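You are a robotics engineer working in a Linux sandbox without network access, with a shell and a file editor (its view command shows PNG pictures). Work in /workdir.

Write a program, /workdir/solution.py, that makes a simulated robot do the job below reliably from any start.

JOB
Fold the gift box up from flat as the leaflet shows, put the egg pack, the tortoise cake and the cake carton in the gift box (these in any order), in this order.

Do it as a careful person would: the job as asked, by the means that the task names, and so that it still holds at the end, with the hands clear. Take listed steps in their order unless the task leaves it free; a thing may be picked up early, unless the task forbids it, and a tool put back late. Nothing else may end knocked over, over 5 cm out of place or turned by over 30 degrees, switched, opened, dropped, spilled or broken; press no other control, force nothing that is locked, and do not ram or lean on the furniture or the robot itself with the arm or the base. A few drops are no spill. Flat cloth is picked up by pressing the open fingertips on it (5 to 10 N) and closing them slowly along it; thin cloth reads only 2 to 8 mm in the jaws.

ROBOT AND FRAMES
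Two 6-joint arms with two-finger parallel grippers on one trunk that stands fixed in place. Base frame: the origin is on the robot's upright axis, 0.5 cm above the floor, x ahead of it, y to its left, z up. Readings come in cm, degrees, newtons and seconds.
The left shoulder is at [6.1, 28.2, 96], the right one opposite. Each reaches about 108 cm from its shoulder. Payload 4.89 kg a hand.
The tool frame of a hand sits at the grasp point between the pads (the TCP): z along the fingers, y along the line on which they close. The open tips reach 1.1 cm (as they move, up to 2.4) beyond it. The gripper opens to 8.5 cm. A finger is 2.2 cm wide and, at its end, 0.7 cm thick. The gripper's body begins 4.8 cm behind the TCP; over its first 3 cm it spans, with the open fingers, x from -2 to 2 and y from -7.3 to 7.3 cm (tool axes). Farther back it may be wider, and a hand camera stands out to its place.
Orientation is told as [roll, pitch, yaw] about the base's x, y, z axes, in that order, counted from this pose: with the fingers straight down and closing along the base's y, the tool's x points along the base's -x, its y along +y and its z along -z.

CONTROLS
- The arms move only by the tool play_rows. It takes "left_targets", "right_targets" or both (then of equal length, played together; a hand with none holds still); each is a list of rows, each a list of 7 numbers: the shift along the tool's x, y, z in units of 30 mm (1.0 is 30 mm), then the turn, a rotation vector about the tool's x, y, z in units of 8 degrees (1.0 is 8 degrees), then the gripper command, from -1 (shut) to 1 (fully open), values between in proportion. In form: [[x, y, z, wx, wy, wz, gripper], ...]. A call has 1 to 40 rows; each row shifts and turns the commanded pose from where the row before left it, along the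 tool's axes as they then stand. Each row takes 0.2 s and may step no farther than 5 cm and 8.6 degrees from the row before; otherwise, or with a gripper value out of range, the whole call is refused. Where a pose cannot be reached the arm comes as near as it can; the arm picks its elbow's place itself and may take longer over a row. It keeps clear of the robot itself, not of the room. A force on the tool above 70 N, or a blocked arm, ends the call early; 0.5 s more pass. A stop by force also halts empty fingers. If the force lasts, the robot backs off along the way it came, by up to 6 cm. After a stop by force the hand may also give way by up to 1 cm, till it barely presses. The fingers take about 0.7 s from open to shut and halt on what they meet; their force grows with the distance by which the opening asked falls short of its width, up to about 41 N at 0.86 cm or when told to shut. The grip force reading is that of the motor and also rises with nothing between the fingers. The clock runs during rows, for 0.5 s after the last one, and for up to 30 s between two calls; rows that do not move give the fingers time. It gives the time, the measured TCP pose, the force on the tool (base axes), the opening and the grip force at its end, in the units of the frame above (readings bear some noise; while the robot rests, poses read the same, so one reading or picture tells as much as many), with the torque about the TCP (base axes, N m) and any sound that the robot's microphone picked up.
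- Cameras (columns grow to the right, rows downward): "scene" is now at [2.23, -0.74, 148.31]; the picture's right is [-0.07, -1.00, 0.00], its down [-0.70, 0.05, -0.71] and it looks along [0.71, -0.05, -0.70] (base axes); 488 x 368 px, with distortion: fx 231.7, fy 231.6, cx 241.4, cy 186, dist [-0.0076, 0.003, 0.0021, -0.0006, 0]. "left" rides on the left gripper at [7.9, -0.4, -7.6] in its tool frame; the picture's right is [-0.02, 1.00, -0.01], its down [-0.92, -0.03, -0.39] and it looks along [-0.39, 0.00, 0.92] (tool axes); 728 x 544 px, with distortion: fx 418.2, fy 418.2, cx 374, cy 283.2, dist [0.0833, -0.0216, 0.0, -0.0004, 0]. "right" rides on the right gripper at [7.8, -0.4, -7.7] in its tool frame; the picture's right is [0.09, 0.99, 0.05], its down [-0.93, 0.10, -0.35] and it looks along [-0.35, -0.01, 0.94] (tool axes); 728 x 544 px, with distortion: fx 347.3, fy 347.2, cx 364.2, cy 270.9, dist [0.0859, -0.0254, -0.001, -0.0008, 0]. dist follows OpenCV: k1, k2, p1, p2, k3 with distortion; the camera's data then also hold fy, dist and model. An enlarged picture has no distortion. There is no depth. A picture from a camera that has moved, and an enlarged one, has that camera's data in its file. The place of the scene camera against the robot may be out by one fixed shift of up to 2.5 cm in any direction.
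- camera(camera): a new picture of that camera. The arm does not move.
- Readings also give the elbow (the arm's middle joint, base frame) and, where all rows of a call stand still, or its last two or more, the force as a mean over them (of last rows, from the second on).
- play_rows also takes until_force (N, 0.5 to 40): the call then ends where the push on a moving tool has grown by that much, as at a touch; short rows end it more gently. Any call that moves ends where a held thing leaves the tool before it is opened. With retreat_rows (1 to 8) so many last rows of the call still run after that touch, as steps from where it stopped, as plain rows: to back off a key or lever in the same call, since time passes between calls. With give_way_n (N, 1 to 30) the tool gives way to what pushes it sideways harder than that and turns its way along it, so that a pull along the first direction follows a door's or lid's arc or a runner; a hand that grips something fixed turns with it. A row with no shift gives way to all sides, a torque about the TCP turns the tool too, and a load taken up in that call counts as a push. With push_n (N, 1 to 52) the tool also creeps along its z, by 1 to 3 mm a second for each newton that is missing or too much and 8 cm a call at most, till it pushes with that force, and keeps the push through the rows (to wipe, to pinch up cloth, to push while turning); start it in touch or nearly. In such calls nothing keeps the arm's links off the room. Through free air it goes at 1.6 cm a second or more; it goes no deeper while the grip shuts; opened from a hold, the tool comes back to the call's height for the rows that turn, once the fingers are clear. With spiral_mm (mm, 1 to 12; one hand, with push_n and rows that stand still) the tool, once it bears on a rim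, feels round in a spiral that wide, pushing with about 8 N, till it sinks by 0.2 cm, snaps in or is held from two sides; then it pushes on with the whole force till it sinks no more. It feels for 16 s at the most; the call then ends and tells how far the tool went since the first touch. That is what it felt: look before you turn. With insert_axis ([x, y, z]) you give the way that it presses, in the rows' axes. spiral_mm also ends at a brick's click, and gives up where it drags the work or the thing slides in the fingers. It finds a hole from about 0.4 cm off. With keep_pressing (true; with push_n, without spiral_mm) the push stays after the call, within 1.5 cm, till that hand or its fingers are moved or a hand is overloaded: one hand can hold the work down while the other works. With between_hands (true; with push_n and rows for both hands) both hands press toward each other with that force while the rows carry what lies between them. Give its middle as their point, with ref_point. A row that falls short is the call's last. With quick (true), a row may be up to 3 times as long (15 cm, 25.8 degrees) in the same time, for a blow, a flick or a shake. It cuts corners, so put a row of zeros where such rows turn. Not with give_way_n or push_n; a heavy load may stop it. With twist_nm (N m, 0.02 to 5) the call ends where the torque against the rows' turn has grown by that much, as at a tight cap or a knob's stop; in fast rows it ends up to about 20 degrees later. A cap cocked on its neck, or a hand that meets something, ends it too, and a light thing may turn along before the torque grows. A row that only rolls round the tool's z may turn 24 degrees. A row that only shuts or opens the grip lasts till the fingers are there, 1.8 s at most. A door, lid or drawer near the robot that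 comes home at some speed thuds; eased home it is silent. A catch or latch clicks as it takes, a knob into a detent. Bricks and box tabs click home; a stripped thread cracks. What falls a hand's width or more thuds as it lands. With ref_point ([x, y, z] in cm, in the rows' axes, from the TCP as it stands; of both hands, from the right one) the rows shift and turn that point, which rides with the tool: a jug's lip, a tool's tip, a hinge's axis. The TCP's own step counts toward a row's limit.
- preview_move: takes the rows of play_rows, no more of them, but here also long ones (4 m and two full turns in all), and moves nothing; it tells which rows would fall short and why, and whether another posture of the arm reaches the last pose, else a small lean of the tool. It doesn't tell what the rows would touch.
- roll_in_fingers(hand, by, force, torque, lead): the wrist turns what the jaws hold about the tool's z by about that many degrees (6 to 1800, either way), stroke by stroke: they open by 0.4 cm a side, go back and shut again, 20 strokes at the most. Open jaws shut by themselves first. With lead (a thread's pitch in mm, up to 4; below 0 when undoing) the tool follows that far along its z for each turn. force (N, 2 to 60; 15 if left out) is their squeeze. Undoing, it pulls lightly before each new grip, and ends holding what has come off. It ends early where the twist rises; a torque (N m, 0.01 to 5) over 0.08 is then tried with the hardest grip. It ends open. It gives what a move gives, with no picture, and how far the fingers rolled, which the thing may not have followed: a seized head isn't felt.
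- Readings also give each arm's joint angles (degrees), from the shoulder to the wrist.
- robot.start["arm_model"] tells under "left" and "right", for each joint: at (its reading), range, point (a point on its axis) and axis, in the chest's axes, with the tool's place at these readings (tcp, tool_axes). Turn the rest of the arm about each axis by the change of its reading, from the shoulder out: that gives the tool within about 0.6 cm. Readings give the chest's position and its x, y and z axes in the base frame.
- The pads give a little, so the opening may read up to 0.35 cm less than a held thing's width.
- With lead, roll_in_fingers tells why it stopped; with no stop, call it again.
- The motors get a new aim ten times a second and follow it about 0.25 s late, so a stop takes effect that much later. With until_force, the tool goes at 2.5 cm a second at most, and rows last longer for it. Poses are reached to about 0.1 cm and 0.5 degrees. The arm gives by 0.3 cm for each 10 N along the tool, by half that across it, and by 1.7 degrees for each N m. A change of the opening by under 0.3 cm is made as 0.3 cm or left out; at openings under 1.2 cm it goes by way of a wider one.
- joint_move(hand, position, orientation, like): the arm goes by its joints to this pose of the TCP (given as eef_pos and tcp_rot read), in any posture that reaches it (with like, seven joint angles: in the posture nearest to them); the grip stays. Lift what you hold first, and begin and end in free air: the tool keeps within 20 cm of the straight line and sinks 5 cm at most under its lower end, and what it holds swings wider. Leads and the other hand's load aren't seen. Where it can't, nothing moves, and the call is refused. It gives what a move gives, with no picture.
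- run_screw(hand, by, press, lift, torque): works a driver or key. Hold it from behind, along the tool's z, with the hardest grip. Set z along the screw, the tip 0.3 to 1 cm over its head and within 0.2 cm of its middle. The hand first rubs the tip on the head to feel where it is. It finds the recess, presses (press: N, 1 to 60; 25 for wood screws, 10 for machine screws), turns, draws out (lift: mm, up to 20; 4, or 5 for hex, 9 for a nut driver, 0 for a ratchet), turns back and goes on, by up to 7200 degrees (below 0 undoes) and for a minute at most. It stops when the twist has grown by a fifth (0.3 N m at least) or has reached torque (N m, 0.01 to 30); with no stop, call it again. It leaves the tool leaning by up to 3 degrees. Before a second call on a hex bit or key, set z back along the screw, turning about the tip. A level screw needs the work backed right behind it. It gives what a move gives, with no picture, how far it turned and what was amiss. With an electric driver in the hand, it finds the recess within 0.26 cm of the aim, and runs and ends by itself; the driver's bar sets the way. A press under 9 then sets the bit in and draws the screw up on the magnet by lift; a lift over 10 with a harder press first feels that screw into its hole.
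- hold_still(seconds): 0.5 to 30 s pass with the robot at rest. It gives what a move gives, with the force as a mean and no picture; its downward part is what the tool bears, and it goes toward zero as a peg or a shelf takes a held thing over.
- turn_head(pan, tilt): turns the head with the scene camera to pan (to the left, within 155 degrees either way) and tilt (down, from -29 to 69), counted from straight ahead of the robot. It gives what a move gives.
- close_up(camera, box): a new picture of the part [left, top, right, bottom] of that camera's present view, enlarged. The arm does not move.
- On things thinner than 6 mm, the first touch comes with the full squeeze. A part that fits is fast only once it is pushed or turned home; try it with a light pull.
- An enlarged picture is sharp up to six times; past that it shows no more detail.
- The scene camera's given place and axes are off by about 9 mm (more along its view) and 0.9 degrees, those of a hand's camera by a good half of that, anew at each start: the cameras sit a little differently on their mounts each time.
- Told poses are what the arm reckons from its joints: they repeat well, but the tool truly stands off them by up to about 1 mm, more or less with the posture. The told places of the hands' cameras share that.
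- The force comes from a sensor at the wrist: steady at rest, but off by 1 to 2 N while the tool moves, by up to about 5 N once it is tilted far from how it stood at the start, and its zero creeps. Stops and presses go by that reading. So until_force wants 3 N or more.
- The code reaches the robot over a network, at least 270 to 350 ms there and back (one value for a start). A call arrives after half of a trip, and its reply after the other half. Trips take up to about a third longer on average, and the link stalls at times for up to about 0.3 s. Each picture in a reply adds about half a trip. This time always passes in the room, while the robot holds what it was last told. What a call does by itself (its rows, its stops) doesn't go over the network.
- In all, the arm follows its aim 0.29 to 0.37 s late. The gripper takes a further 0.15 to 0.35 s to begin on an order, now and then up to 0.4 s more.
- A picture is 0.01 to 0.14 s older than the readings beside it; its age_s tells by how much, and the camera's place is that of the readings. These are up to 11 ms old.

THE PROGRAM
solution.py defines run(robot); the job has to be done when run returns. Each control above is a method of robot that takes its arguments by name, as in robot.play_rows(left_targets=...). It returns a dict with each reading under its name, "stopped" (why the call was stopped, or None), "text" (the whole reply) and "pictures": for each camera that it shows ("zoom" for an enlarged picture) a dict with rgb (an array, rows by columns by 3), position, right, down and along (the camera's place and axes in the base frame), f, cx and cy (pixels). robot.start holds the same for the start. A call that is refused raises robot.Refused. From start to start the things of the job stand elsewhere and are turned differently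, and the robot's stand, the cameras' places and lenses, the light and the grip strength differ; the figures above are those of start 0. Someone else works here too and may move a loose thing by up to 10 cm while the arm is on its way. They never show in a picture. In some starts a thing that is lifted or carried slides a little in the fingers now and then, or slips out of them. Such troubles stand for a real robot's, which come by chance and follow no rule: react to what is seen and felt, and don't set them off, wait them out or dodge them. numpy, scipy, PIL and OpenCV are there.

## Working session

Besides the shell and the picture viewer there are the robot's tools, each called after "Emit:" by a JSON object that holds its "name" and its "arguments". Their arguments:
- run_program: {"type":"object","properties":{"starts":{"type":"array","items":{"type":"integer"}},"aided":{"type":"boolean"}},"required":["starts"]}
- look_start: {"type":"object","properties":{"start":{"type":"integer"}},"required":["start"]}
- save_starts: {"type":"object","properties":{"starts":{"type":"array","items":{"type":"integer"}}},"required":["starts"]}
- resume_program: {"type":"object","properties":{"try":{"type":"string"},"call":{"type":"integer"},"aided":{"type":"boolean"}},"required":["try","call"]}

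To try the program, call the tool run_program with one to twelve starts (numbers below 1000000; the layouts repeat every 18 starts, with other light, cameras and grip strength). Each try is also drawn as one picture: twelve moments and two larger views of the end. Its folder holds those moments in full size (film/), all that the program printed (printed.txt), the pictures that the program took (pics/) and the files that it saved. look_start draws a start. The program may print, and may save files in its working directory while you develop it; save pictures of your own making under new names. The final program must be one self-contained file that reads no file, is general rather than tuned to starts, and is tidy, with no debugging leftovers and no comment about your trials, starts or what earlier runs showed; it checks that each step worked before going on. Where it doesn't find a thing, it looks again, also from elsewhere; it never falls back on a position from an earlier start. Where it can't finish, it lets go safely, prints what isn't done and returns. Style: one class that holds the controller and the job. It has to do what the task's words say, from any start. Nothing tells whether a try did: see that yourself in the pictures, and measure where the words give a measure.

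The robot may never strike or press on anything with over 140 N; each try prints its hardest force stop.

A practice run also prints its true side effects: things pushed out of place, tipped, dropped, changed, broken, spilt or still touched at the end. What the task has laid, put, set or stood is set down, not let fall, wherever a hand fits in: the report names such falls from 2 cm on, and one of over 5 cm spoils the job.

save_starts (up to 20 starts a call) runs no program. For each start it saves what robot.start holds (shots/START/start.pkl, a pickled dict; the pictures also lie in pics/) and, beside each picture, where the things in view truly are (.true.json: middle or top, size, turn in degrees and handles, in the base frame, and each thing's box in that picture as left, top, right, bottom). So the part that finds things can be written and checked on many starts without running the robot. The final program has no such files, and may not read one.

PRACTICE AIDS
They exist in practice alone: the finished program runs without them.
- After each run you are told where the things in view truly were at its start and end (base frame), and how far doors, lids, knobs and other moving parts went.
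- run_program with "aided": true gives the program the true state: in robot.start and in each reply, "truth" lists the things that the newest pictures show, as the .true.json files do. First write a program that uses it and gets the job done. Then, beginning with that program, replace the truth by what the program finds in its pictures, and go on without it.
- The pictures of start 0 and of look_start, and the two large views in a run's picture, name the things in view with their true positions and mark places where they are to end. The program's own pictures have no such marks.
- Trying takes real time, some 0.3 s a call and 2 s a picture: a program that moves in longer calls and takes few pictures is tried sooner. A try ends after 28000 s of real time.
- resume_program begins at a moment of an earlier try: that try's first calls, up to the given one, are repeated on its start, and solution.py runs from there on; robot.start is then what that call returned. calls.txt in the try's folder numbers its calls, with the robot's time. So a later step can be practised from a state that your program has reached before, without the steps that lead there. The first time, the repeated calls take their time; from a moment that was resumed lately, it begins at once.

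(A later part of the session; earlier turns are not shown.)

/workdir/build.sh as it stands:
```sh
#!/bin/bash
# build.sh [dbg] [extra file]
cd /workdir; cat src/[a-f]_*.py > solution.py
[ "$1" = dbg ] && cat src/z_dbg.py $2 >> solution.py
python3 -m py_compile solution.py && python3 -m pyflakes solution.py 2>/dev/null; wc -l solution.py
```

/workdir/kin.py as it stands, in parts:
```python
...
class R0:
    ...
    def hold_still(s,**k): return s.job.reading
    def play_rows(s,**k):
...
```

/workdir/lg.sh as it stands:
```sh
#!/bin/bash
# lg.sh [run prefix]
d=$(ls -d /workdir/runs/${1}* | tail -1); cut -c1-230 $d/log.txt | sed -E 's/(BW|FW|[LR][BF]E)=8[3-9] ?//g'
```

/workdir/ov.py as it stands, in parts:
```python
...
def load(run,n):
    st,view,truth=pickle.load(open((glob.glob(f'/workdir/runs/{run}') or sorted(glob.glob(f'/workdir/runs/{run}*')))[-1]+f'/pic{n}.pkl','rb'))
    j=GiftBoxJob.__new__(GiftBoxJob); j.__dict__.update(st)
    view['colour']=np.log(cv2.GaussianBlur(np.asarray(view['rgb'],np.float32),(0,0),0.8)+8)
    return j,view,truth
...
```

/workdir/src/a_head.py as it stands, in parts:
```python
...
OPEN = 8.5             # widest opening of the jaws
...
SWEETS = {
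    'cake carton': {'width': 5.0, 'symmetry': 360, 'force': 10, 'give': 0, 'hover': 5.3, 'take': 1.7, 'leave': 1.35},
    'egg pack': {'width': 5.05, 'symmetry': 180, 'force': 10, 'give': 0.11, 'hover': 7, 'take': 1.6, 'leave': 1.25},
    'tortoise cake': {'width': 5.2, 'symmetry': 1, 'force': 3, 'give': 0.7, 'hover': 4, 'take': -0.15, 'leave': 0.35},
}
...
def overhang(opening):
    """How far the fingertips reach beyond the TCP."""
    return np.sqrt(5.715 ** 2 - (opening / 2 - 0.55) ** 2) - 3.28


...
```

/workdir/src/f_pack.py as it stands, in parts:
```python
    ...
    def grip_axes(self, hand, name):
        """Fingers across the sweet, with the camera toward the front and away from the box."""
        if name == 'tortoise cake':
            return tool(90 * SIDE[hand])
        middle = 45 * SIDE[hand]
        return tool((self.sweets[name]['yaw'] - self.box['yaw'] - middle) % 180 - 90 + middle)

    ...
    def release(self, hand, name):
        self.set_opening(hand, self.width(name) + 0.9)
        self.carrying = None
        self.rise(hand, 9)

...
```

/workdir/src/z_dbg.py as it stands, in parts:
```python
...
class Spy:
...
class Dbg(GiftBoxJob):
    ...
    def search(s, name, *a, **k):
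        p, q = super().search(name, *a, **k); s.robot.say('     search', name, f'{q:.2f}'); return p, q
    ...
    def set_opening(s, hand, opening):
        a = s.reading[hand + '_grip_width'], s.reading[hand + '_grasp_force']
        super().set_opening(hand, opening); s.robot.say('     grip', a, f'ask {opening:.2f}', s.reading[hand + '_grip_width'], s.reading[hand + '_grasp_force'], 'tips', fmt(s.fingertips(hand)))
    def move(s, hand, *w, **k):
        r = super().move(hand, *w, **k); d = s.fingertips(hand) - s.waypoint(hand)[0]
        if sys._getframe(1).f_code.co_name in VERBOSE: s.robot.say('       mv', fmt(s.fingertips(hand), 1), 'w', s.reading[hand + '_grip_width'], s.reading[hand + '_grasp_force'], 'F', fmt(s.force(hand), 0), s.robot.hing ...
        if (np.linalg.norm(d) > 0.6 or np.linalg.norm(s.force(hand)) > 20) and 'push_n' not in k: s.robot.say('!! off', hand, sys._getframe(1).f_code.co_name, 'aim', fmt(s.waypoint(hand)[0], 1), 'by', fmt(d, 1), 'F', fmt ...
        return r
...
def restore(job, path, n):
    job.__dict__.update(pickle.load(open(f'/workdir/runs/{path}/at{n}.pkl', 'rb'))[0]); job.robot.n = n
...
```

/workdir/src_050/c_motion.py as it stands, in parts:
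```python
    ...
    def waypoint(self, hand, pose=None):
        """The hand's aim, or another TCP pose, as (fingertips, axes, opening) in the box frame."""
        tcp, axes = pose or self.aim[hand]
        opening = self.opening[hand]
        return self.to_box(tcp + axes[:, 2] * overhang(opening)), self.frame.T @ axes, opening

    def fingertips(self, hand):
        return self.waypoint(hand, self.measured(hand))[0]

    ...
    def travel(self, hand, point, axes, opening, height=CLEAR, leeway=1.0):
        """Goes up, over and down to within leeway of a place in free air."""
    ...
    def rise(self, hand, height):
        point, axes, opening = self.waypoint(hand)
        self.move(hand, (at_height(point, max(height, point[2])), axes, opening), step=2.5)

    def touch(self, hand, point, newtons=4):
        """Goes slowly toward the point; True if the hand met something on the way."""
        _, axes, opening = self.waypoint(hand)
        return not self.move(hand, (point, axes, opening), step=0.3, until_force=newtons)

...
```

Emit:
{"name": "resume_program", "arguments": {"try": "060_start1813", "call": 258, "aided": true}}

```text
start 1813: the program ran to its end; ended at 988 s after 229 calls; force stops 0; side effects: month kueh broken; picture: runs/061_start1813/film.png
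truly, at the start (base frame, cm): gift box middle [60.8, -18.4, 73.4], turned -98.0 degrees; egg pack middle [77.3, 17.0, 76.6], turned 92.0 degrees; gift box inside top [61.2, -18.5, 73.5], turned -98.0 degrees; tortoise cake middle [65.4, 18.5, 75.0], turned 178.0 degrees; cake carton middle [57.3, 19.6, 75.5], turned -83.0 degrees; gift box front wall middle [51.9, -17.1, 73.4], turned to 0.0 degrees (shut 90.0, open 0.0); sweets tray middle [66.6, 18.0, 74.0], turned -92.0 degrees; gift box left front ear middle [53.8, -5.1, 73.4], turned to 0.0 degrees (shut 90.0, open 0.0); gift box right front ear middle [50.3, -29.2, 73.4], turned to 0.0 degrees (shut 90.0, open 0.0); gift box left outer wall middle [62.6, -6.3, 73.4], turned to 0.0 degrees (shut 90.0, open 0.0); gift box right outer wall middle [59.0, -30.5, 73.4], turned to 0.0 degrees (shut 90.0, open 0.0); gift box left wall top middle [63.0, -3.5, 73.4], turned to 0.0 degrees (shut 90.0, open 0.0); gift box back wall middle [69.7, -19.7, 73.4], turned to 0.0 degrees (shut 90.0, open 0.0); gift box right wall top middle [58.6, -33.3, 73.4], turned to 0.0 degrees (shut 90.0, open 0.0); gift box left inner wall middle [63.4, -0.8, 73.4], turned to 0.0 degrees (shut 90.0, open 0.0); gift box right inner wall middle [58.2, -36.0, 73.4], turned to 0.0 degrees (shut 90.0, open 0.0)
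truly, at the end (base frame, cm): gift box middle [61.4, -19.7, 73.4], turned -98.0 degrees; egg pack middle [62.3, -13.5, 76.4], turned 172.0 degrees; gift box inside top [61.8, -19.8, 73.5], turned -98.0 degrees; tortoise cake middle [63.6, 16.3, 75.0], turned -177.0 degrees; cake carton middle [60.6, -25.9, 75.3], turned -8.0 degrees; sweets tray middle [66.6, 18.0, 74.0], turned -92.0 degrees; gift box right wall top middle [60.1, -29.0, 78.6], turned to 88.7 degrees (shut 90.0, open 0.0); gift box right outer wall middle [60.1, -29.2, 76.0], turned to 89.5 degrees (shut 90.0, open 0.0); gift box right inner wall middle [60.1, -28.7, 76.1], turned to 90.5 degrees (shut 90.0, open 0.0); gift box back wall middle [67.8, -20.6, 76.0], turned to 89.4 degrees (shut 90.0, open 0.0); gift box front wall middle [55.1, -18.8, 76.0], turned to 89.4 degrees (shut 90.0, open 0.0); gift box left wall top middle [62.8, -10.4, 78.6], turned to 88.9 degrees (shut 90.0, open 0.0); gift box left outer wall middle [62.8, -10.2, 76.0], turned to 89.5 degrees (shut 90.0, open 0.0); gift box left front ear middle [59.2, -9.9, 75.9], turned to 89.6 degrees (shut 90.0, open 0.0); gift box left inner wall middle [62.7, -10.7, 76.1], turned to 90.3 degrees (shut 90.0, open 0.0); gift box left back ear middle [66.3, -11.0, 75.9], turned to 89.6 degrees (shut 90.0, open 0.0)
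truly, parts that move: gift box front wall turns from 90 (shut) to 0 (open) degrees: 0 at the start, 0 to 150.7 on the way, 89.4 at the end; gift box left front ear turns from 90 (shut) to 0 (open) degrees: 0 at the start, -31.1 to 145 on the way, 89.6 at the end; gift box right front ear turns from 90 (shut) to 0 (open) degrees: 0 at the start, -31.1 to 145.5 on the way, 89.6 at the end; gift box left outer wall turns from 90 (shut) to 0 (open) degrees: 0 at the start, 0 to 90.5 on the way, 89.5 at the end; gift box right outer wall turns from 90 (shut) to 0 (open) degrees: 0 at the start, 0 to 91.1 on the way, 89.5 at the end; gift box left wall top turns from 90 (shut) to 0 (open) degrees: 0 at the start, 0 to 103.7 on the way, 88.9 at the end; gift box back wall turns from 90 (shut) to 0 (open) degrees: 0 at the start, 0 to 152.6 on the way, 89.4 at the end; gift box right wall top turns from 90 (shut) to 0 (open) degrees: 0 at the start, 0 to 103.2 on the way, 88.7 at the end
strength 26.9
0.2 2.42 (-38.33,-1.43,2.66) 5.55 4.72/0.0
0.2 0.39 (-35.91,-2.71,0.57) 5.59 4.68/5.2 4.68/4.9 4.64/5.4 4.68/4.6 4.84/3.2 4.84/3.6
0.2 0.38 (-35.90,-2.76,0.62) 5.57 4.84/2.9 4.68/4.6 4.84/3.0 4.84/3.0 4.8/3.1 4.6/4.7
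0.45 0.36 (-35.98,-2.92,0.87) 5.57 4.72/4.4 4.64/4.7 4.8/2.4S 4.6/3.6 4.76/1.4 4.6/2.9
0.45 0.37 (-35.88,-2.96,0.76) 5.4 4.45/4.9 4.64/2.4 4.64/3.3 4.64/3.8 4.49/4.5 4.64/2.0S
0.45 0.39 (-35.99,-2.92,0.73) 5.26 4.37/4.4 4.33/4.2 4.49/3.1 4.37/3.1 4.25/4.7 4.49/2.8S
```

```bash
cd /workdir && ./lg.sh 061 | head -14 | cut -c1-170; cat > dev/r27.py <<'EOF'
def run(robot):
    j = Dbg(Spy(robot)); restore(j, '060_start1813', 277)
    hand, name = 'left', 'tortoise cake'
    T = [0]
    def s(r):
        dt = r['t'] - T[0]; T[0] = r['t']
        return f"{dt:.1f}s:{r['left_grip_width']}/{r['left_grasp_force']}{'S' if r.get('stopped') else ''}{r.get('heard') or ''}"
    sweet = SWEETS[name]
    foot, axes, width = j.foot(name), j.grip_axes(hand, name), j.width(name)
    j.travel(hand, foot + Z * j.fingertips(hand)[2], axes, width + 1.3, height=0)
    j.move(hand, (foot + Z * (sweet['take'] + 1.2), axes, width + 1.3), until_force=4)
    if j.touch(hand, foot + Z * sweet['take']): z = j.fingertips(hand)[2]; j.rise(hand, z + 0.2)
    q = 0.75
    print('ask', round(width - q, 2))
    for n in [1] * 7 + [4] * 7:
        j.set_opening(hand, width + 0.4); s(j.reading)
        p, a, _ = j.waypoint(hand)
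        j.move(hand, *[(p, a, width - q)] * n, restarts=0); out = [s(j.reading)]
        out.append(s(j.robot.hold_still(seconds=0.5)))
        j.move(hand, *[(p, a, width - q)] * 4, restarts=0); out.append(s(j.reading))
        print(n, *out)
    j.release(hand, name)
EOF
./build.sh dbg dev/r27.py
```

```text
263  606      grip (6.9, 0.0) ask 5.95 5.93 0.5 tips (-38.32,-1.39,2.60)
266  610      grip (4.72, 0.0) ask 6.45 6.44 0.1 tips (-38.31,-1.41,2.62)
269  613      search tortoise cake 1.56
269  613      fit tortoise cake left err=(0.10,0.04,-0.01) yaw+1.0 q=0.80 scale=1.07
271  616      search tortoise cake 1.52
271  616      fit tortoise cake left err=(0.14,0.03,-0.01) yaw+0.6 q=0.77 scale=1.08
271  616 locate@267 left tortoise cake -> True | egg(-6.3,-0.0,0.2)y90t0 tor(-36.1,-2.7,0.5)y96t0 cak(6.2,0.0,0.2)y90t0
274  620      search tortoise cake 1.53
274  620      fit tortoise cake left err=(0.17,0.02,-0.01) yaw-0.5 q=0.78 scale=1.07
274  620 hover@271 left tortoise cake -> True | egg(-6.3,-0.0,0.2)y90t0 tor(-36.1,-2.7,0.5)y96t0 cak(6.2,0.0,0.2)y90t0
279  629      grip (6.9, 0.0) ask 5.99 6.04 0.0 tips (-35.92,-2.65,0.56)
281  633      grip (4.68, 5.2) ask 5.99 6.04 0.0 tips (-35.92,-2.69,0.57)
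283  637      grip (4.68, 4.9) ask 5.99 6.04 0.1 tips (-35.90,-2.68,0.49)
285  641      grip (4.64, 5.4) ask 5.99 5.97 0.0 tips (-35.93,-2.69,0.50)
1156 solution.py
```

Emit:
{"name": "resume_program", "arguments": {"try": "060_start1813", "call": 277}}

```text
start 1813: the program ran to its end; ended at 732 s after 62 calls; force stops 0; side effects: none; picture: runs/062_start1813/film.png
truly, at the start (base frame, cm): gift box middle [60.8, -18.4, 73.4], turned -98.0 degrees; egg pack middle [77.3, 17.0, 76.6], turned 92.0 degrees; gift box inside top [61.2, -18.5, 73.5], turned -98.0 degrees; tortoise cake middle [65.4, 18.5, 75.0], turned 178.0 degrees; cake carton middle [57.3, 19.6, 75.5], turned -83.0 degrees; gift box front wall middle [51.9, -17.1, 73.4], turned to 0.0 degrees (shut 90.0, open 0.0); sweets tray middle [66.6, 18.0, 74.0], turned -92.0 degrees; gift box left front ear middle [53.8, -5.1, 73.4], turned to 0.0 degrees (shut 90.0, open 0.0); gift box right front ear middle [50.3, -29.2, 73.4], turned to 0.0 degrees (shut 90.0, open 0.0); gift box left outer wall middle [62.6, -6.3, 73.4], turned to 0.0 degrees (shut 90.0, open 0.0); gift box right outer wall middle [59.0, -30.5, 73.4], turned to 0.0 degrees (shut 90.0, open 0.0); gift box left wall top middle [63.0, -3.5, 73.4], turned to 0.0 degrees (shut 90.0, open 0.0); gift box back wall middle [69.7, -19.7, 73.4], turned to 0.0 degrees (shut 90.0, open 0.0); gift box right wall top middle [58.6, -33.3, 73.4], turned to 0.0 degrees (shut 90.0, open 0.0); gift box left inner wall middle [63.4, -0.8, 73.4], turned to 0.0 degrees (shut 90.0, open 0.0); gift box right inner wall middle [58.2, -36.0, 73.4], turned to 0.0 degrees (shut 90.0, open 0.0)
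truly, at the end (base frame, cm): gift box middle [61.4, -19.7, 73.4], turned -98.0 degrees; egg pack middle [62.3, -13.5, 76.4], turned 172.0 degrees; gift box inside top [61.8, -19.8, 73.5], turned -98.0 degrees; tortoise cake middle [64.7, 15.5, 75.0], turned 178.0 degrees; cake carton middle [60.6, -25.9, 75.3], turned -8.0 degrees; sweets tray middle [66.6, 18.0, 74.0], turned -92.0 degrees; gift box right wall top middle [60.1, -29.0, 78.6], turned to 88.7 degrees (shut 90.0, open 0.0); gift box right outer wall middle [60.1, -29.2, 76.0], turned to 89.5 degrees (shut 90.0, open 0.0); gift box right inner wall middle [60.1, -28.7, 76.1], turned to 90.5 degrees (shut 90.0, open 0.0); gift box back wall middle [67.8, -20.6, 76.0], turned to 89.4 degrees (shut 90.0, open 0.0); gift box front wall middle [55.1, -18.8, 76.0], turned to 89.4 degrees (shut 90.0, open 0.0); gift box left wall top middle [62.8, -10.4, 78.6], turned to 88.9 degrees (shut 90.0, open 0.0); gift box left front ear middle [59.2, -9.9, 75.9], turned to 89.6 degrees (shut 90.0, open 0.0); gift box left inner wall middle [62.7, -10.7, 76.1], turned to 90.3 degrees (shut 90.0, open 0.0); gift box left back ear middle [66.3, -11.0, 75.9], turned to 89.6 degrees (shut 90.0, open 0.0); gift box leaflet middle [94.9, -18.7, 86.6], turned -93.0 degrees
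truly, parts that move: gift box front wall turns from 90 (shut) to 0 (open) degrees: 0 at the start, 0 to 89.4 on the way, 89.4 at the end; gift box left front ear turns from 90 (shut) to 0 (open) degrees: 0 at the start, 0 to 89.6 on the way, 89.6 at the end; gift box right front ear turns from 90 (shut) to 0 (open) degrees: 0 at the start, 0 to 0 on the way, 0 at the end; gift box left outer wall turns from 90 (shut) to 0 (open) degrees: 0 at the start, 0 to 0 on the way, 0 at the end; gift box right outer wall turns from 90 (shut) to 0 (open) degrees: 0 at the start, 0 to 89.5 on the way, 89.5 at the end; gift box left wall top turns from 90 (shut) to 0 (open) degrees: 0 at the start, 0 to 88.9 on the way, 88.9 at the end; gift box back wall turns from 90 (shut) to 0 (open) degrees: 0 at the start, 0 to 89.4 on the way, 89.4 at the end; gift box right wall top turns from 90 (shut) to 0 (open) degrees: 0 at the start, 0 to 88.7 on the way, 88.7 at the end
ask 4.85
1 1.8s:4.91/1.7 1.4s:4.91/1.3 1.8s:4.91/1.9
1 1.8s:4.76/3.8 1.3s:4.76/4.2 1.8s:4.76/4.6
1 1.8s:4.91/2.3 1.3s:4.91/3.0 1.8s:4.91/2.1
1 1.8s:4.76/4.1 1.4s:4.76/4.1 1.7s:4.76/4.2
1 1.8s:4.72/4.1 1.4s:4.72/3.7 1.8s:4.72/4.2
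1 1.9s:4.72/5.0 1.3s:4.72/3.9 1.8s:4.72/4.8
1 1.8s:4.8/4.1 1.3s:4.8/4.0 1.8s:4.8/3.9
4 1.8s:4.72/4.7 1.3s:4.72/4.6 1.8s:4.72/4.3
4 1.9s:4.76/3.2 1.4s:4.76/3.6 1.7s:4.76/3.7
4 1.8s:4.91/2.2 1.3s:4.91/2.0 1.8s:4.91/2.5
4 1.8s:4.8/4.2 1.3s:4.8/3.5 1.8s:4.8/3.5
4 1.8s:4.68/5.2 1.3s:4.68/5.4 1.8s:4.68/6.2
4 1.8s:4.91/2.7 1.3s:4.91/3.0 1.8s:4.91/3.0
4 1.8s:4.72/3.9 1.3s:4.72/4.4 1.8s:4.72/4.1
```

```bash
cd /workdir && cat > dev/g2.py <<'EOF'
import glob,re,pickle,os,sys; N='tortoise cake'
for d in sorted(glob.glob('runs/0[3-6]*')):
    if not os.path.exists(d+'/log.txt'): continue
    T=open(d+'/log.txt').read()
    ats=sorted(glob.glob(d+'/at*.pkl')+glob.glob(d+'/pic*.pkl'),key=lambda f:int(re.findall(r'(\d+)\.pkl',f)[0]))
    if not re.search(r'fit '+N,T) or 'grip' not in T: continue
    sz=[]
    for f in ats[-25:]:
        t=pickle.load(open(f,'rb'))[2].get(N)
        if t and (not sz or sz[-1]!=t['size']): sz.append(t['size'])
    sc=[m[1] for m in re.findall(r'fit '+N+r'.*q=(0\.[789]\d).*scale=(\S+)',T)]
    tail=T[T.rfind('push_to_end'):] if 'push_to_end' in T else T
    print(d[5:],sz,' '.join(sc[-5:]),'S%d'%tail.count('left the tool'))
print(t)
EOF
python3 dev/g2.py | tail -42
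```

```text
034_start14 [[6.0, 6.0, 2.8]] 1.09 0.93 1.09 S0
034_start2 [[5.7, 5.7, 2.4]] 1.04 1.02 1.01 1.01 1.01 S0
034_start3 [[5.9, 5.9, 2.5]] 1.06 1.05 S0
034_start7 [[5.4, 5.4, 2.8]] 1.00 1.00 S2
034_start9 [[5.2, 5.2, 2.5]] 0.96 0.94 S1
043_start14 [[6.0, 6.0, 2.8]] 1.08 1.08 1.00 S0
044_start10 [[5.3, 5.3, 2.7]] 0.97 0.97 S1
044_start11 [[5.7, 5.7, 2.5]] 1.03 1.00 S0
044_start12 [[5.5, 5.5, 2.7]] 1.00 1.01 1.02 0.99 S1
044_start13 [[6.0, 6.0, 2.4]] 1.10 1.09 S2
044_start16 [[6.0, 6.0, 2.5]] 1.07 1.04 S0
044_start17 [[5.2, 5.2, 2.4]] 0.94 0.94 S1
044_start5 [[5.3, 5.3, 2.6]] 0.97 0.96 S0
044_start6 [[5.5, 5.5, 2.4]] 0.98 0.94 S1
044_start8 [[5.7, 5.7, 2.5]] 1.05 1.04 S0
046_start1 [[5.6, 5.6, 2.6]] 1.02 1.02 0.99 S1
046_start13 [[6.0, 6.0, 2.4]] 1.10 1.11 1.08 1.09 S3
046_start18 [[5.8, 5.8, 2.6]] 1.04 1.04 1.03 S2
046_start20 [[5.7, 5.7, 2.4]] 1.02 1.01 1.00 S0
046_start21 [[5.9, 5.9, 2.5]] 1.05 1.04 1.04 1.01 S1
046_start22 [[5.2, 5.2, 2.6]] 0.93 0.94 0.97 S1
046_start25 [[5.4, 5.4, 2.8]] 1.02 1.02 1.01 0.98 S1
046_start27 [[5.2, 5.2, 2.5]] 0.92 0.93 0.93 0.93 S0
046_start32 [[6.0, 6.0, 2.8]] 1.09 1.10 1.07 S3
046_start33 [[5.3, 5.3, 2.7]] 0.96 0.98 0.98 0.98 S0
047_start1 [] 1.02 1.02 1.00 S2
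048_start1 [[5.6, 5.6, 2.6]] 1.02 1.02 1.00 S2
051_start1810 [[5.3, 5.3, 2.7]] 0.96 0.98 0.97 0.96 S1
051_start1814 [[6.0, 6.0, 2.8]] 1.10 1.11 1.05 S2
051_start1815 [[5.3, 5.3, 2.7]] 0.97 0.98 0.97 0.96 S1
056_start1815 [[5.3, 5.3, 2.7]] 0.97 0.97 S0
057_start1815 [[5.3, 5.3, 2.7]] 0.98 0.97 S0
060_start1813 [[6.0, 6.0, 2.4]] 1.07 1.08 1.09 1.08 1.05 S0
060_start1814 [[6.0, 6.0, 2.8]] 1.10 1.10 1.05 S0
060_start1815 [[5.3, 5.3, 2.7]] 0.97 0.98 0.99 0.98 0.96 S0
060_start2702 [[5.7, 5.7, 2.4]] 1.02 1.01 1.01 S0
060_start2705 [[5.3, 5.3, 2.6]] 0.95 0.95 0.95 0.94 0.92 S2
060_start2708 [[5.7, 5.7, 2.5]] 1.03 1.02 1.03 S0
060_start2711 [[5.7, 5.7, 2.5]] 0.97 0.98 0.96 0.95 0.96 S2
060_start2714 [[6.0, 6.0, 2.8]] 1.07 1.11 1.11 1.10 S0
061_start1813 [[6.0, 6.0, 2.4]] 1.01 1.02 1.01 1.01 1.01 S3
{'name': 'tortoise cake', 'centre': [63.6, 16.3, 75.0], 'size': [6.0, 6.0, 2.4], 'yaw': -179.0, 'tilt': 0, 'foot_top_z': [73.8, 76.2]}
```

```bash
cd /workdir && sed -n '253,257p;269,273p;298,301p' runs/060_start2711/calls.txt | cut -c1-200; echo; sed -n '250,257p;269,273p' runs/060_start2705/calls.txt | cut -c1-200; ./lg.sh 043_start14 | grep -E "grip|STOP|pick@" | tail -9 | cut -c1-120; grep -h "side effects" -r runs/043_start14/*.txt | head -2; ls runs/043_start14 | grep -v pkl
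```

```text
253 581.0 s play_rows
254 583.6 s play_rows
255 584.6 s play_rows
256 586.2 s play_rows
257 586.6 s camera
269 605.9 s play_rows
270 608.5 s play_rows
271 609.7 s play_rows
272 611.9 s play_rows
273 612.3 s camera
298 660.2 s play_rows
299 662.0 s play_rows
300 665.8 s play_rows
301 667.4 s play_rows

250 589.2 s play_rows
251 591.0 s play_rows
252 592.9 s play_rows
253 594.7 s play_rows
254 596.5 s play_rows
255 598.3 s play_rows
256 600.1 s play_rows
257 601.9 s play_rows
269 620.2 s play_rows
270 622.8 s play_rows
271 624.7 s play_rows
272 626.0 s play_rows
273 627.6 s play_rows
251  565      grip (6.05, 0.1) ask 5.17 5.16 1.2 tips (-36.67,-0.39,0.56)
252  566      grip (5.16, 1.2) ask 6.02 6.05 0.1 tips (-36.67,-0.39,0.56)
253  569      grip (6.05, 0.1) ask 5.02 5.08 0.2 tips (-36.66,-0.39,0.52)
254  570      grip (5.08, 0.2) ask 6.02 5.99 0.1 tips (-36.68,-0.39,0.54)
255  573      grip (5.99, 0.1) ask 4.87 5.0 0.2 tips (-36.66,-0.41,0.63)
256  574      grip (5.0, 0.2) ask 6.02 6.05 0.1 tips (-36.68,-0.38,0.61)
257  576      grip (6.05, 0.1) ask 4.72 4.75 4.8 tips (-36.66,-0.39,0.60)
257  576 pick@245 left tortoise cake -> True | egg(-6.4,0.0,0.1)y89t0 tor(-36.9,-0.5,0.3)y50t0 cak(6.4,0.1,0.1)y90t0
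264  592      grip (4.75, 4.1) ask 6.52 6.48 0.2 tips (0.21,-0.08,0.45)
calls.txt
film
film.png
log.txt
pics
printed.txt
solution.py
```

```bash
cd /workdir && cat > dev/g3.py <<'EOF'
import glob,re,os,collections
H=collections.defaultdict(collections.Counter); rows=[]
for d in sorted(glob.glob('runs/0[4-6]*')):
    if not os.path.exists(d+'/log.txt'): continue
    t={int(l.split()[0]):float(l.split()[1]) for l in open(d+'/calls.txt') if l[0].isdigit()}
    S=[]
    for l in open(d+'/log.txt'):
        if 'left the tool' in l: S.append(int(l.split()[0]))
        m=re.match(r'\s*(\d+).*grip \((\S+), (\S+)\) ask (\S+) (\S+) (\S+) tips \((\S+),\S+,(\S+)\)',l)
        if not m: continue
        n=int(m[1]); a,f0,ask,w,f,x,z=map(float,m.groups()[1:])
        s=0
        while n-1 in S: n-=1; s=1
        if n not in t or n-1 not in t or abs(x)<14: continue
        dt=round(t[n]-t[n-1],1)
        kind='free' if ask>a or a-ask<0.93 and f<0.3 and a>5.8 and not s else 'cake' if z<1 else 'other'
        H[kind][dt]+=1
        if kind=='cake' and (dt>2.0 or s): rows.append(f'{d[5:]} {a}->{ask}>{w}/{f} {dt}{"S"*s}')
        if kind=='other' and (dt>2.1 or s): rows.append(f'OTHER {d[5:]} {a}->{ask}>{w}/{f} {dt}{"S"*s}')
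for k,v in H.items(): print(k,sorted(v.items()))
print(*rows,sep=' | ')
EOF
python3 dev/g3.py; awk '{d=$2-p; p=$2; if (NR>278 && d>2.1 && d<3.2) printf "%s:%.1f ", $1,d}' runs/061_start1813/calls.txt
```

```text
free [(1.6, 1), (1.7, 41), (1.8, 143), (1.9, 107), (2.0, 4), (2.2, 2), (2.3, 3), (2.5, 1), (2.6, 1)]
other [(1.7, 17), (1.8, 43), (1.9, 20), (2.0, 1), (2.1, 1), (2.3, 3), (2.4, 4), (2.5, 3), (2.6, 4), (2.7, 1), (2.8, 1), (3.0, 1), (3.2, 1), (3.9, 2), (5.0, 1), (5.2, 2), (5.3, 2), (6.0, 1)]
cake [(1.6, 1), (1.7, 23), (1.8, 50), (1.9, 24), (2.0, 2), (2.1, 5), (2.2, 5), (2.3, 7), (2.4, 6), (2.5, 3), (2.6, 4), (2.7, 1), (2.9, 1), (3.9, 1)]
OTHER 043_start14 4.89->4.0>4.32/16.2 3.9 | OTHER 043_start14 5.51->4.58>4.91/20.9 3.9 | 043_start14 6.05->4.72>4.75/4.8 3.9 | 044_start10 5.44->4.57>4.61/1.0 2.1S | OTHER 044_start11 5.08->4.2>4.49/9.9 2.3 | 044_start12 5.72->4.46>4.56/2.2 2.4S | OTHER 044_start13 5.28->4.4>4.83/15.0 2.3 | 044_start13 6.09->5.25>5.28/0.9 2.1S | 044_start13 6.09->4.95>5.08/1.7 2.1S | 044_start13 6.16->4.85>4.87/2.6 2.3 | OTHER 044_start16 5.84->4.91>5.08/12.2 2.6 | OTHER 044_start17 5.44->4.5>4.79/9.3 2.4 | 044_start17 5.29->4.33>4.35/1.7 2.3S | 044_start6 5.52->4.46>4.53/2.1 2.5S | 046_start1 5.72->4.76>4.84/1.3 2.4S | OTHER 046_start13 5.32->4.45>4.83/13.7 3.2 | 046_start13 5.98->5.06>5.11/1.8 2.3S | 046_start13 5.98->4.96>5.08/1.7 2.1S | 046_start18 5.83->4.97>5.0/0.4 2.3S | 046_start18 5.81->4.87>4.97/1.4 2.2S | 046_start21 5.8->4.98>5.07/0.6 2.2S | 046_start22 5.28->4.33>4.4/1.8 2.4S | OTHER 046_start25 5.64->4.75>5.12/8.4 2.8 | 046_start25 5.64->4.69>4.76/0.7 2.3S | OTHER 046_start27 5.18->4.35>4.67/13.1 2.6 | 046_start32 6.12->5.27>5.32/0.9 2.2S | 046_start32 6.12->5.07>5.2/1.1 2.3S | 046_start32 6.12->4.87>4.88/3.6 2.2S | 047_start1 5.72->4.87>4.91/0.7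 2.4S | 047_start1 5.72->4.67>4.76/2.4 2.6S | 048_start1 5.72->4.87>4.91/0.8 2.1S | 048_start1 5.72->4.77>4.88/2.0 2.9S | 051_start1810 5.43->4.4>4.45/0.6 2.3S | 051_start1810 5.43->4.1>4.2/2.6 2.5 | 051_start1814 6.12->5.2>5.24/1.0 2.0S | 051_start1814 6.17->5.0>5.04/1.7 2.4S | OTHER 051_start1815 5.92->5.06>5.05/0.1 2.5S | OTHER 051_start1815 5.92->4.86>5.08/0.0 2.5 | OTHER 051_start1815 5.95->4.46>4.75/8.3 2.6 | 051_start1815 5.45->4.5>4.55/1.3 2.2S | 051_start1815 5.45->4.3>4.4/2.3 2.7 | OTHER 060_start1813 8.5->0.0>0.0/26.9 5.3 | OTHER 060_start1813 5.42->4.52>4.84/15.3 2.4 | OTHER 060_start1813 5.62->4.56>4.84/15.3 2.7 | 060_start1813 6.01->4.76>4.72/3.6 2.4 | OTHER 060_start1814 8.52->0.0>0.0/33.5 5.2 | OTHER 060_start2702 8.47->0.0>0.0/14.9 3.0 | OTHER 060_start2702 5.83->4.53>5.21/12.4 2.5 | OTHER 060_start2702 5.71->4.32>4.97/11.6 2.6 | 060_start2702 5.64->4.29>4.51/4.4 2.5 | OTHER 060_start2705 8.52->0.0>0.0/29.1 6.0 | 060_start2705 5.32->4.07>3.72/20.6 2.6S | OTHER 060_start2708 8.48->0.0>0.0/20.5 5.0 | OTHER 060_start2708 5.64->4.57>4.92/12.4 2.3 | OTHER 060_start2708 6.12->5.13>5.12/0.0 2.4 | OTHER 060_start2708 5.12->3.98>4.32/13.7 2.4 | OTHER 060_start2711 8.51->0.0>0.0/27.8 5.3 | 060_start2711 5.63->4.37>4.28/28.1 2.6 | 060_start2711 5.44->4.18>4.28/9.7 2.6 | OTHER 060_start2714 8.52->0.0>0.0/27.3 5.2
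282:2.7 293:2.2 295:2.4 296:2.4 299:2.2 318:2.5 319:2.4 322:2.2 330:2.2 341:2.4 342:2.4 345:2.2 359:2.5 371:2.2 384:2.4 386:2.9 395:2.8 397:2.3 410:2.3 412:2.8 415:2.4 417:2.7 426:2.3 428:2.9 439:2.3 441:2.9 452:2.3 455:2.8 464:2.7 466:2.3 475:2.7 485:2.3 
```

```bash
cd /workdir && cat > dev/r27.py <<'EOF'
def run(robot):
    j = Dbg(Spy(robot)); restore(j, '060_start2711', 248)
    hand, name = 'left', 'tortoise cake'
    T = [0]
    def s(r):
        dt = r['t'] - T[0]; T[0] = r['t']
        return f"{dt:.1f}:{r['left_grip_width']}/{r['left_grasp_force']}{'S' if r.get('stopped') else ''}{r.get('heard') or ''}"
    def grip(w): return j.robot.play_rows(left_targets=[[0] * 6 + [float(2 * w / OPEN - 1)]])
    sweet = SWEETS[name]
    foot, axes, width = j.foot(name), j.grip_axes(hand, name), j.width(name)
    j.travel(hand, foot + Z * j.fingertips(hand)[2], axes, width + 1.3, height=0)
    j.move(hand, (foot + Z * (sweet['take'] + 1.2), axes, width + 1.3), until_force=4)
    if j.touch(hand, foot + Z * sweet['take']): z = j.fingertips(hand)[2]; j.rise(hand, z + 0.2)
    q = 0.85
    print('ask', round(width - q, 2))
    j.set_opening(hand, width + 0.4)
    j.rise(hand, j.waypoint(hand)[0][2] + overhang(width - q) - overhang(width + 0.4))
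    out = []
    for n in range(40):
        s(grip(width + 0.4)); out.append(s(grip(width - q)))
    print(*out)
    grip(width + 0.4)
    j.release(hand, name)
EOF
./build.sh dbg dev/r27.py
```

```text
1157 solution.py
```

Emit:
{"name": "resume_program", "arguments": {"try": "060_start2711", "call": 248}}

```text
start 2711: the program ran to its end; ended at 718 s after 89 calls; force stops 0; side effects: none; picture: runs/063_start2711/film.png
truly, at the start (base frame, cm): gift box middle [52.1, -17.8, 73.8], turned -95.0 degrees; egg pack middle [67.0, 17.7, 76.7], turned 90.0 degrees; gift box inside top [52.5, -17.8, 73.9], turned -95.0 degrees; tortoise cake middle [59.2, 16.6, 75.3], turned 105.0 degrees; cake carton middle [50.1, 15.9, 76.1], turned -77.0 degrees; gift box leaflet middle [84.0, -22.7, 87.0], turned -104.0 degrees; gift box right back ear middle [59.7, -30.7, 73.8], turned to 0.0 degrees (shut 90.0, open 0.0); gift box back wall middle [61.0, -18.6, 73.8], turned to 0.0 degrees (shut 90.0, open 0.0); gift box right outer wall middle [50.9, -29.9, 73.8], turned to 0.0 degrees (shut 90.0, open 0.0); gift box right wall top middle [50.7, -32.7, 73.8], turned to 0.0 degrees (shut 90.0, open 0.0); gift box right inner wall middle [50.4, -35.5, 73.8], turned to 0.0 degrees (shut 90.0, open 0.0); sweets tray middle [58.1, 16.7, 74.4], turned -80.0 degrees; gift box right front ear middle [42.2, -29.0, 73.8], turned to 0.0 degrees (shut 90.0, open 0.0); gift box left back ear middle [62.0, -6.5, 73.8], turned to 0.0 degrees (shut 90.0, open 0.0); gift box front wall middle [43.2, -16.9, 73.8], turned to 0.0 degrees (shut 90.0, open 0.0); gift box left outer wall middle [53.3, -5.6, 73.8], turned to 0.0 degrees (shut 90.0, open 0.0)
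truly, at the end (base frame, cm): gift box middle [52.7, -18.7, 73.8], turned -95.0 degrees; egg pack middle [52.8, -12.5, 76.5], turned 176.0 degrees; gift box inside top [53.1, -18.8, 73.9], turned -95.0 degrees; tortoise cake middle [59.2, 16.5, 75.3], turned 99.0 degrees; cake carton middle [52.0, -25.3, 75.9], turned -5.0 degrees; sweets tray middle [58.1, 16.7, 74.4], turned -80.0 degrees; gift box right wall top middle [51.9, -28.1, 79.0], turned to 88.5 degrees (shut 90.0, open 0.0); gift box right outer wall middle [51.9, -28.3, 76.5], turned to 89.5 degrees (shut 90.0, open 0.0); gift box right inner wall middle [51.9, -27.8, 76.5], turned to 90.7 degrees (shut 90.0, open 0.0); gift box back wall middle [59.1, -19.3, 76.4], turned to 89.4 degrees (shut 90.0, open 0.0); gift box front wall middle [46.4, -18.2, 76.4], turned to 89.4 degrees (shut 90.0, open 0.0); gift box left wall top middle [53.5, -9.4, 79.0], turned to 89.0 degrees (shut 90.0, open 0.0); gift box left outer wall middle [53.6, -9.2, 76.5], turned to 89.5 degrees (shut 90.0, open 0.0); gift box left back ear middle [57.1, -9.7, 76.3], turned to 89.6 degrees (shut 90.0, open 0.0); gift box left inner wall middle [53.5, -9.7, 76.5], turned to 90.2 degrees (shut 90.0, open 0.0); gift box left front ear middle [50.0, -9.1, 76.3], turned to 89.6 degrees (shut 90.0, open 0.0)
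truly, parts that move: gift box right back ear turns from 90 (shut) to 0 (open) degrees: 0 at the start, -46.2 to 144.7 on the way, 89.6 at the end; gift box back wall turns from 90 (shut) to 0 (open) degrees: 0 at the start, 0 to 154 on the way, 89.4 at the end; gift box right outer wall turns from 90 (shut) to 0 (open) degrees: 0 at the start, 0 to 90.8 on the way, 89.5 at the end; gift box right wall top turns from 90 (shut) to 0 (open) degrees: 0 at the start, 0 to 101.2 on the way, 88.5 at the end; gift box right inner wall turns from 90 (shut) to 0 (open) degrees: 0 at the start, 0 to 105.7 on the way, 90.7 at the end; gift box right front ear turns from 90 (shut) to 0 (open) degrees: 0 at the start, -36.7 to 144.1 on the way, 89.6 at the end; gift box left back ear turns from 90 (shut) to 0 (open) degrees: 0 at the start, -46.2 to 144.7 on the way, 89.6 at the end; gift box front wall turns from 90 (shut) to 0 (open) degrees: 0 at the start, 0 to 151.8 on the way, 89.4 at the end
ask 4.36
1.4:4.52/5.0 1.7:4.55/4.3 1.8:4.55/3.8 1.6:4.52/5.0 1.5:4.55/4.8 1.7:4.55/4.2 1.6:4.52/5.1 1.6:4.55/4.4 1.8:4.55/3.9 1.6:4.52/5.4 1.6:4.52/5.3 1.6:4.55/4.3 1.6:4.48/5.0 1.6:4.52/5.2 1.6:4.55/4.6 1.7:4.52/5.2 1.6:4.52/4.7 1.6:4.55/4.9 1.6:4.52/4.7 1.6:4.52/5.0 1.6:4.55/4.7 1.7:4.52/5.0 1.6:4.52/4.6 1.6:4.55/4.4 1.6:4.52/4.9 1.9:4.52/4.4 1.6:4.55/4.3 1.7:4.52/5.3 1.6:4.52/4.4 1.6:4.55/4.2 1.6:4.52/5.4 1.6:4.52/5.1 1.6:4.55/3.7 1.6:4.55/4.8 1.7:4.48/4.2 1.6:4.52/4.8 1.6:4.52/4.3 1.7:4.48/4.8 1.6:4.52/3.9 1.6:4.52/4.4
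```

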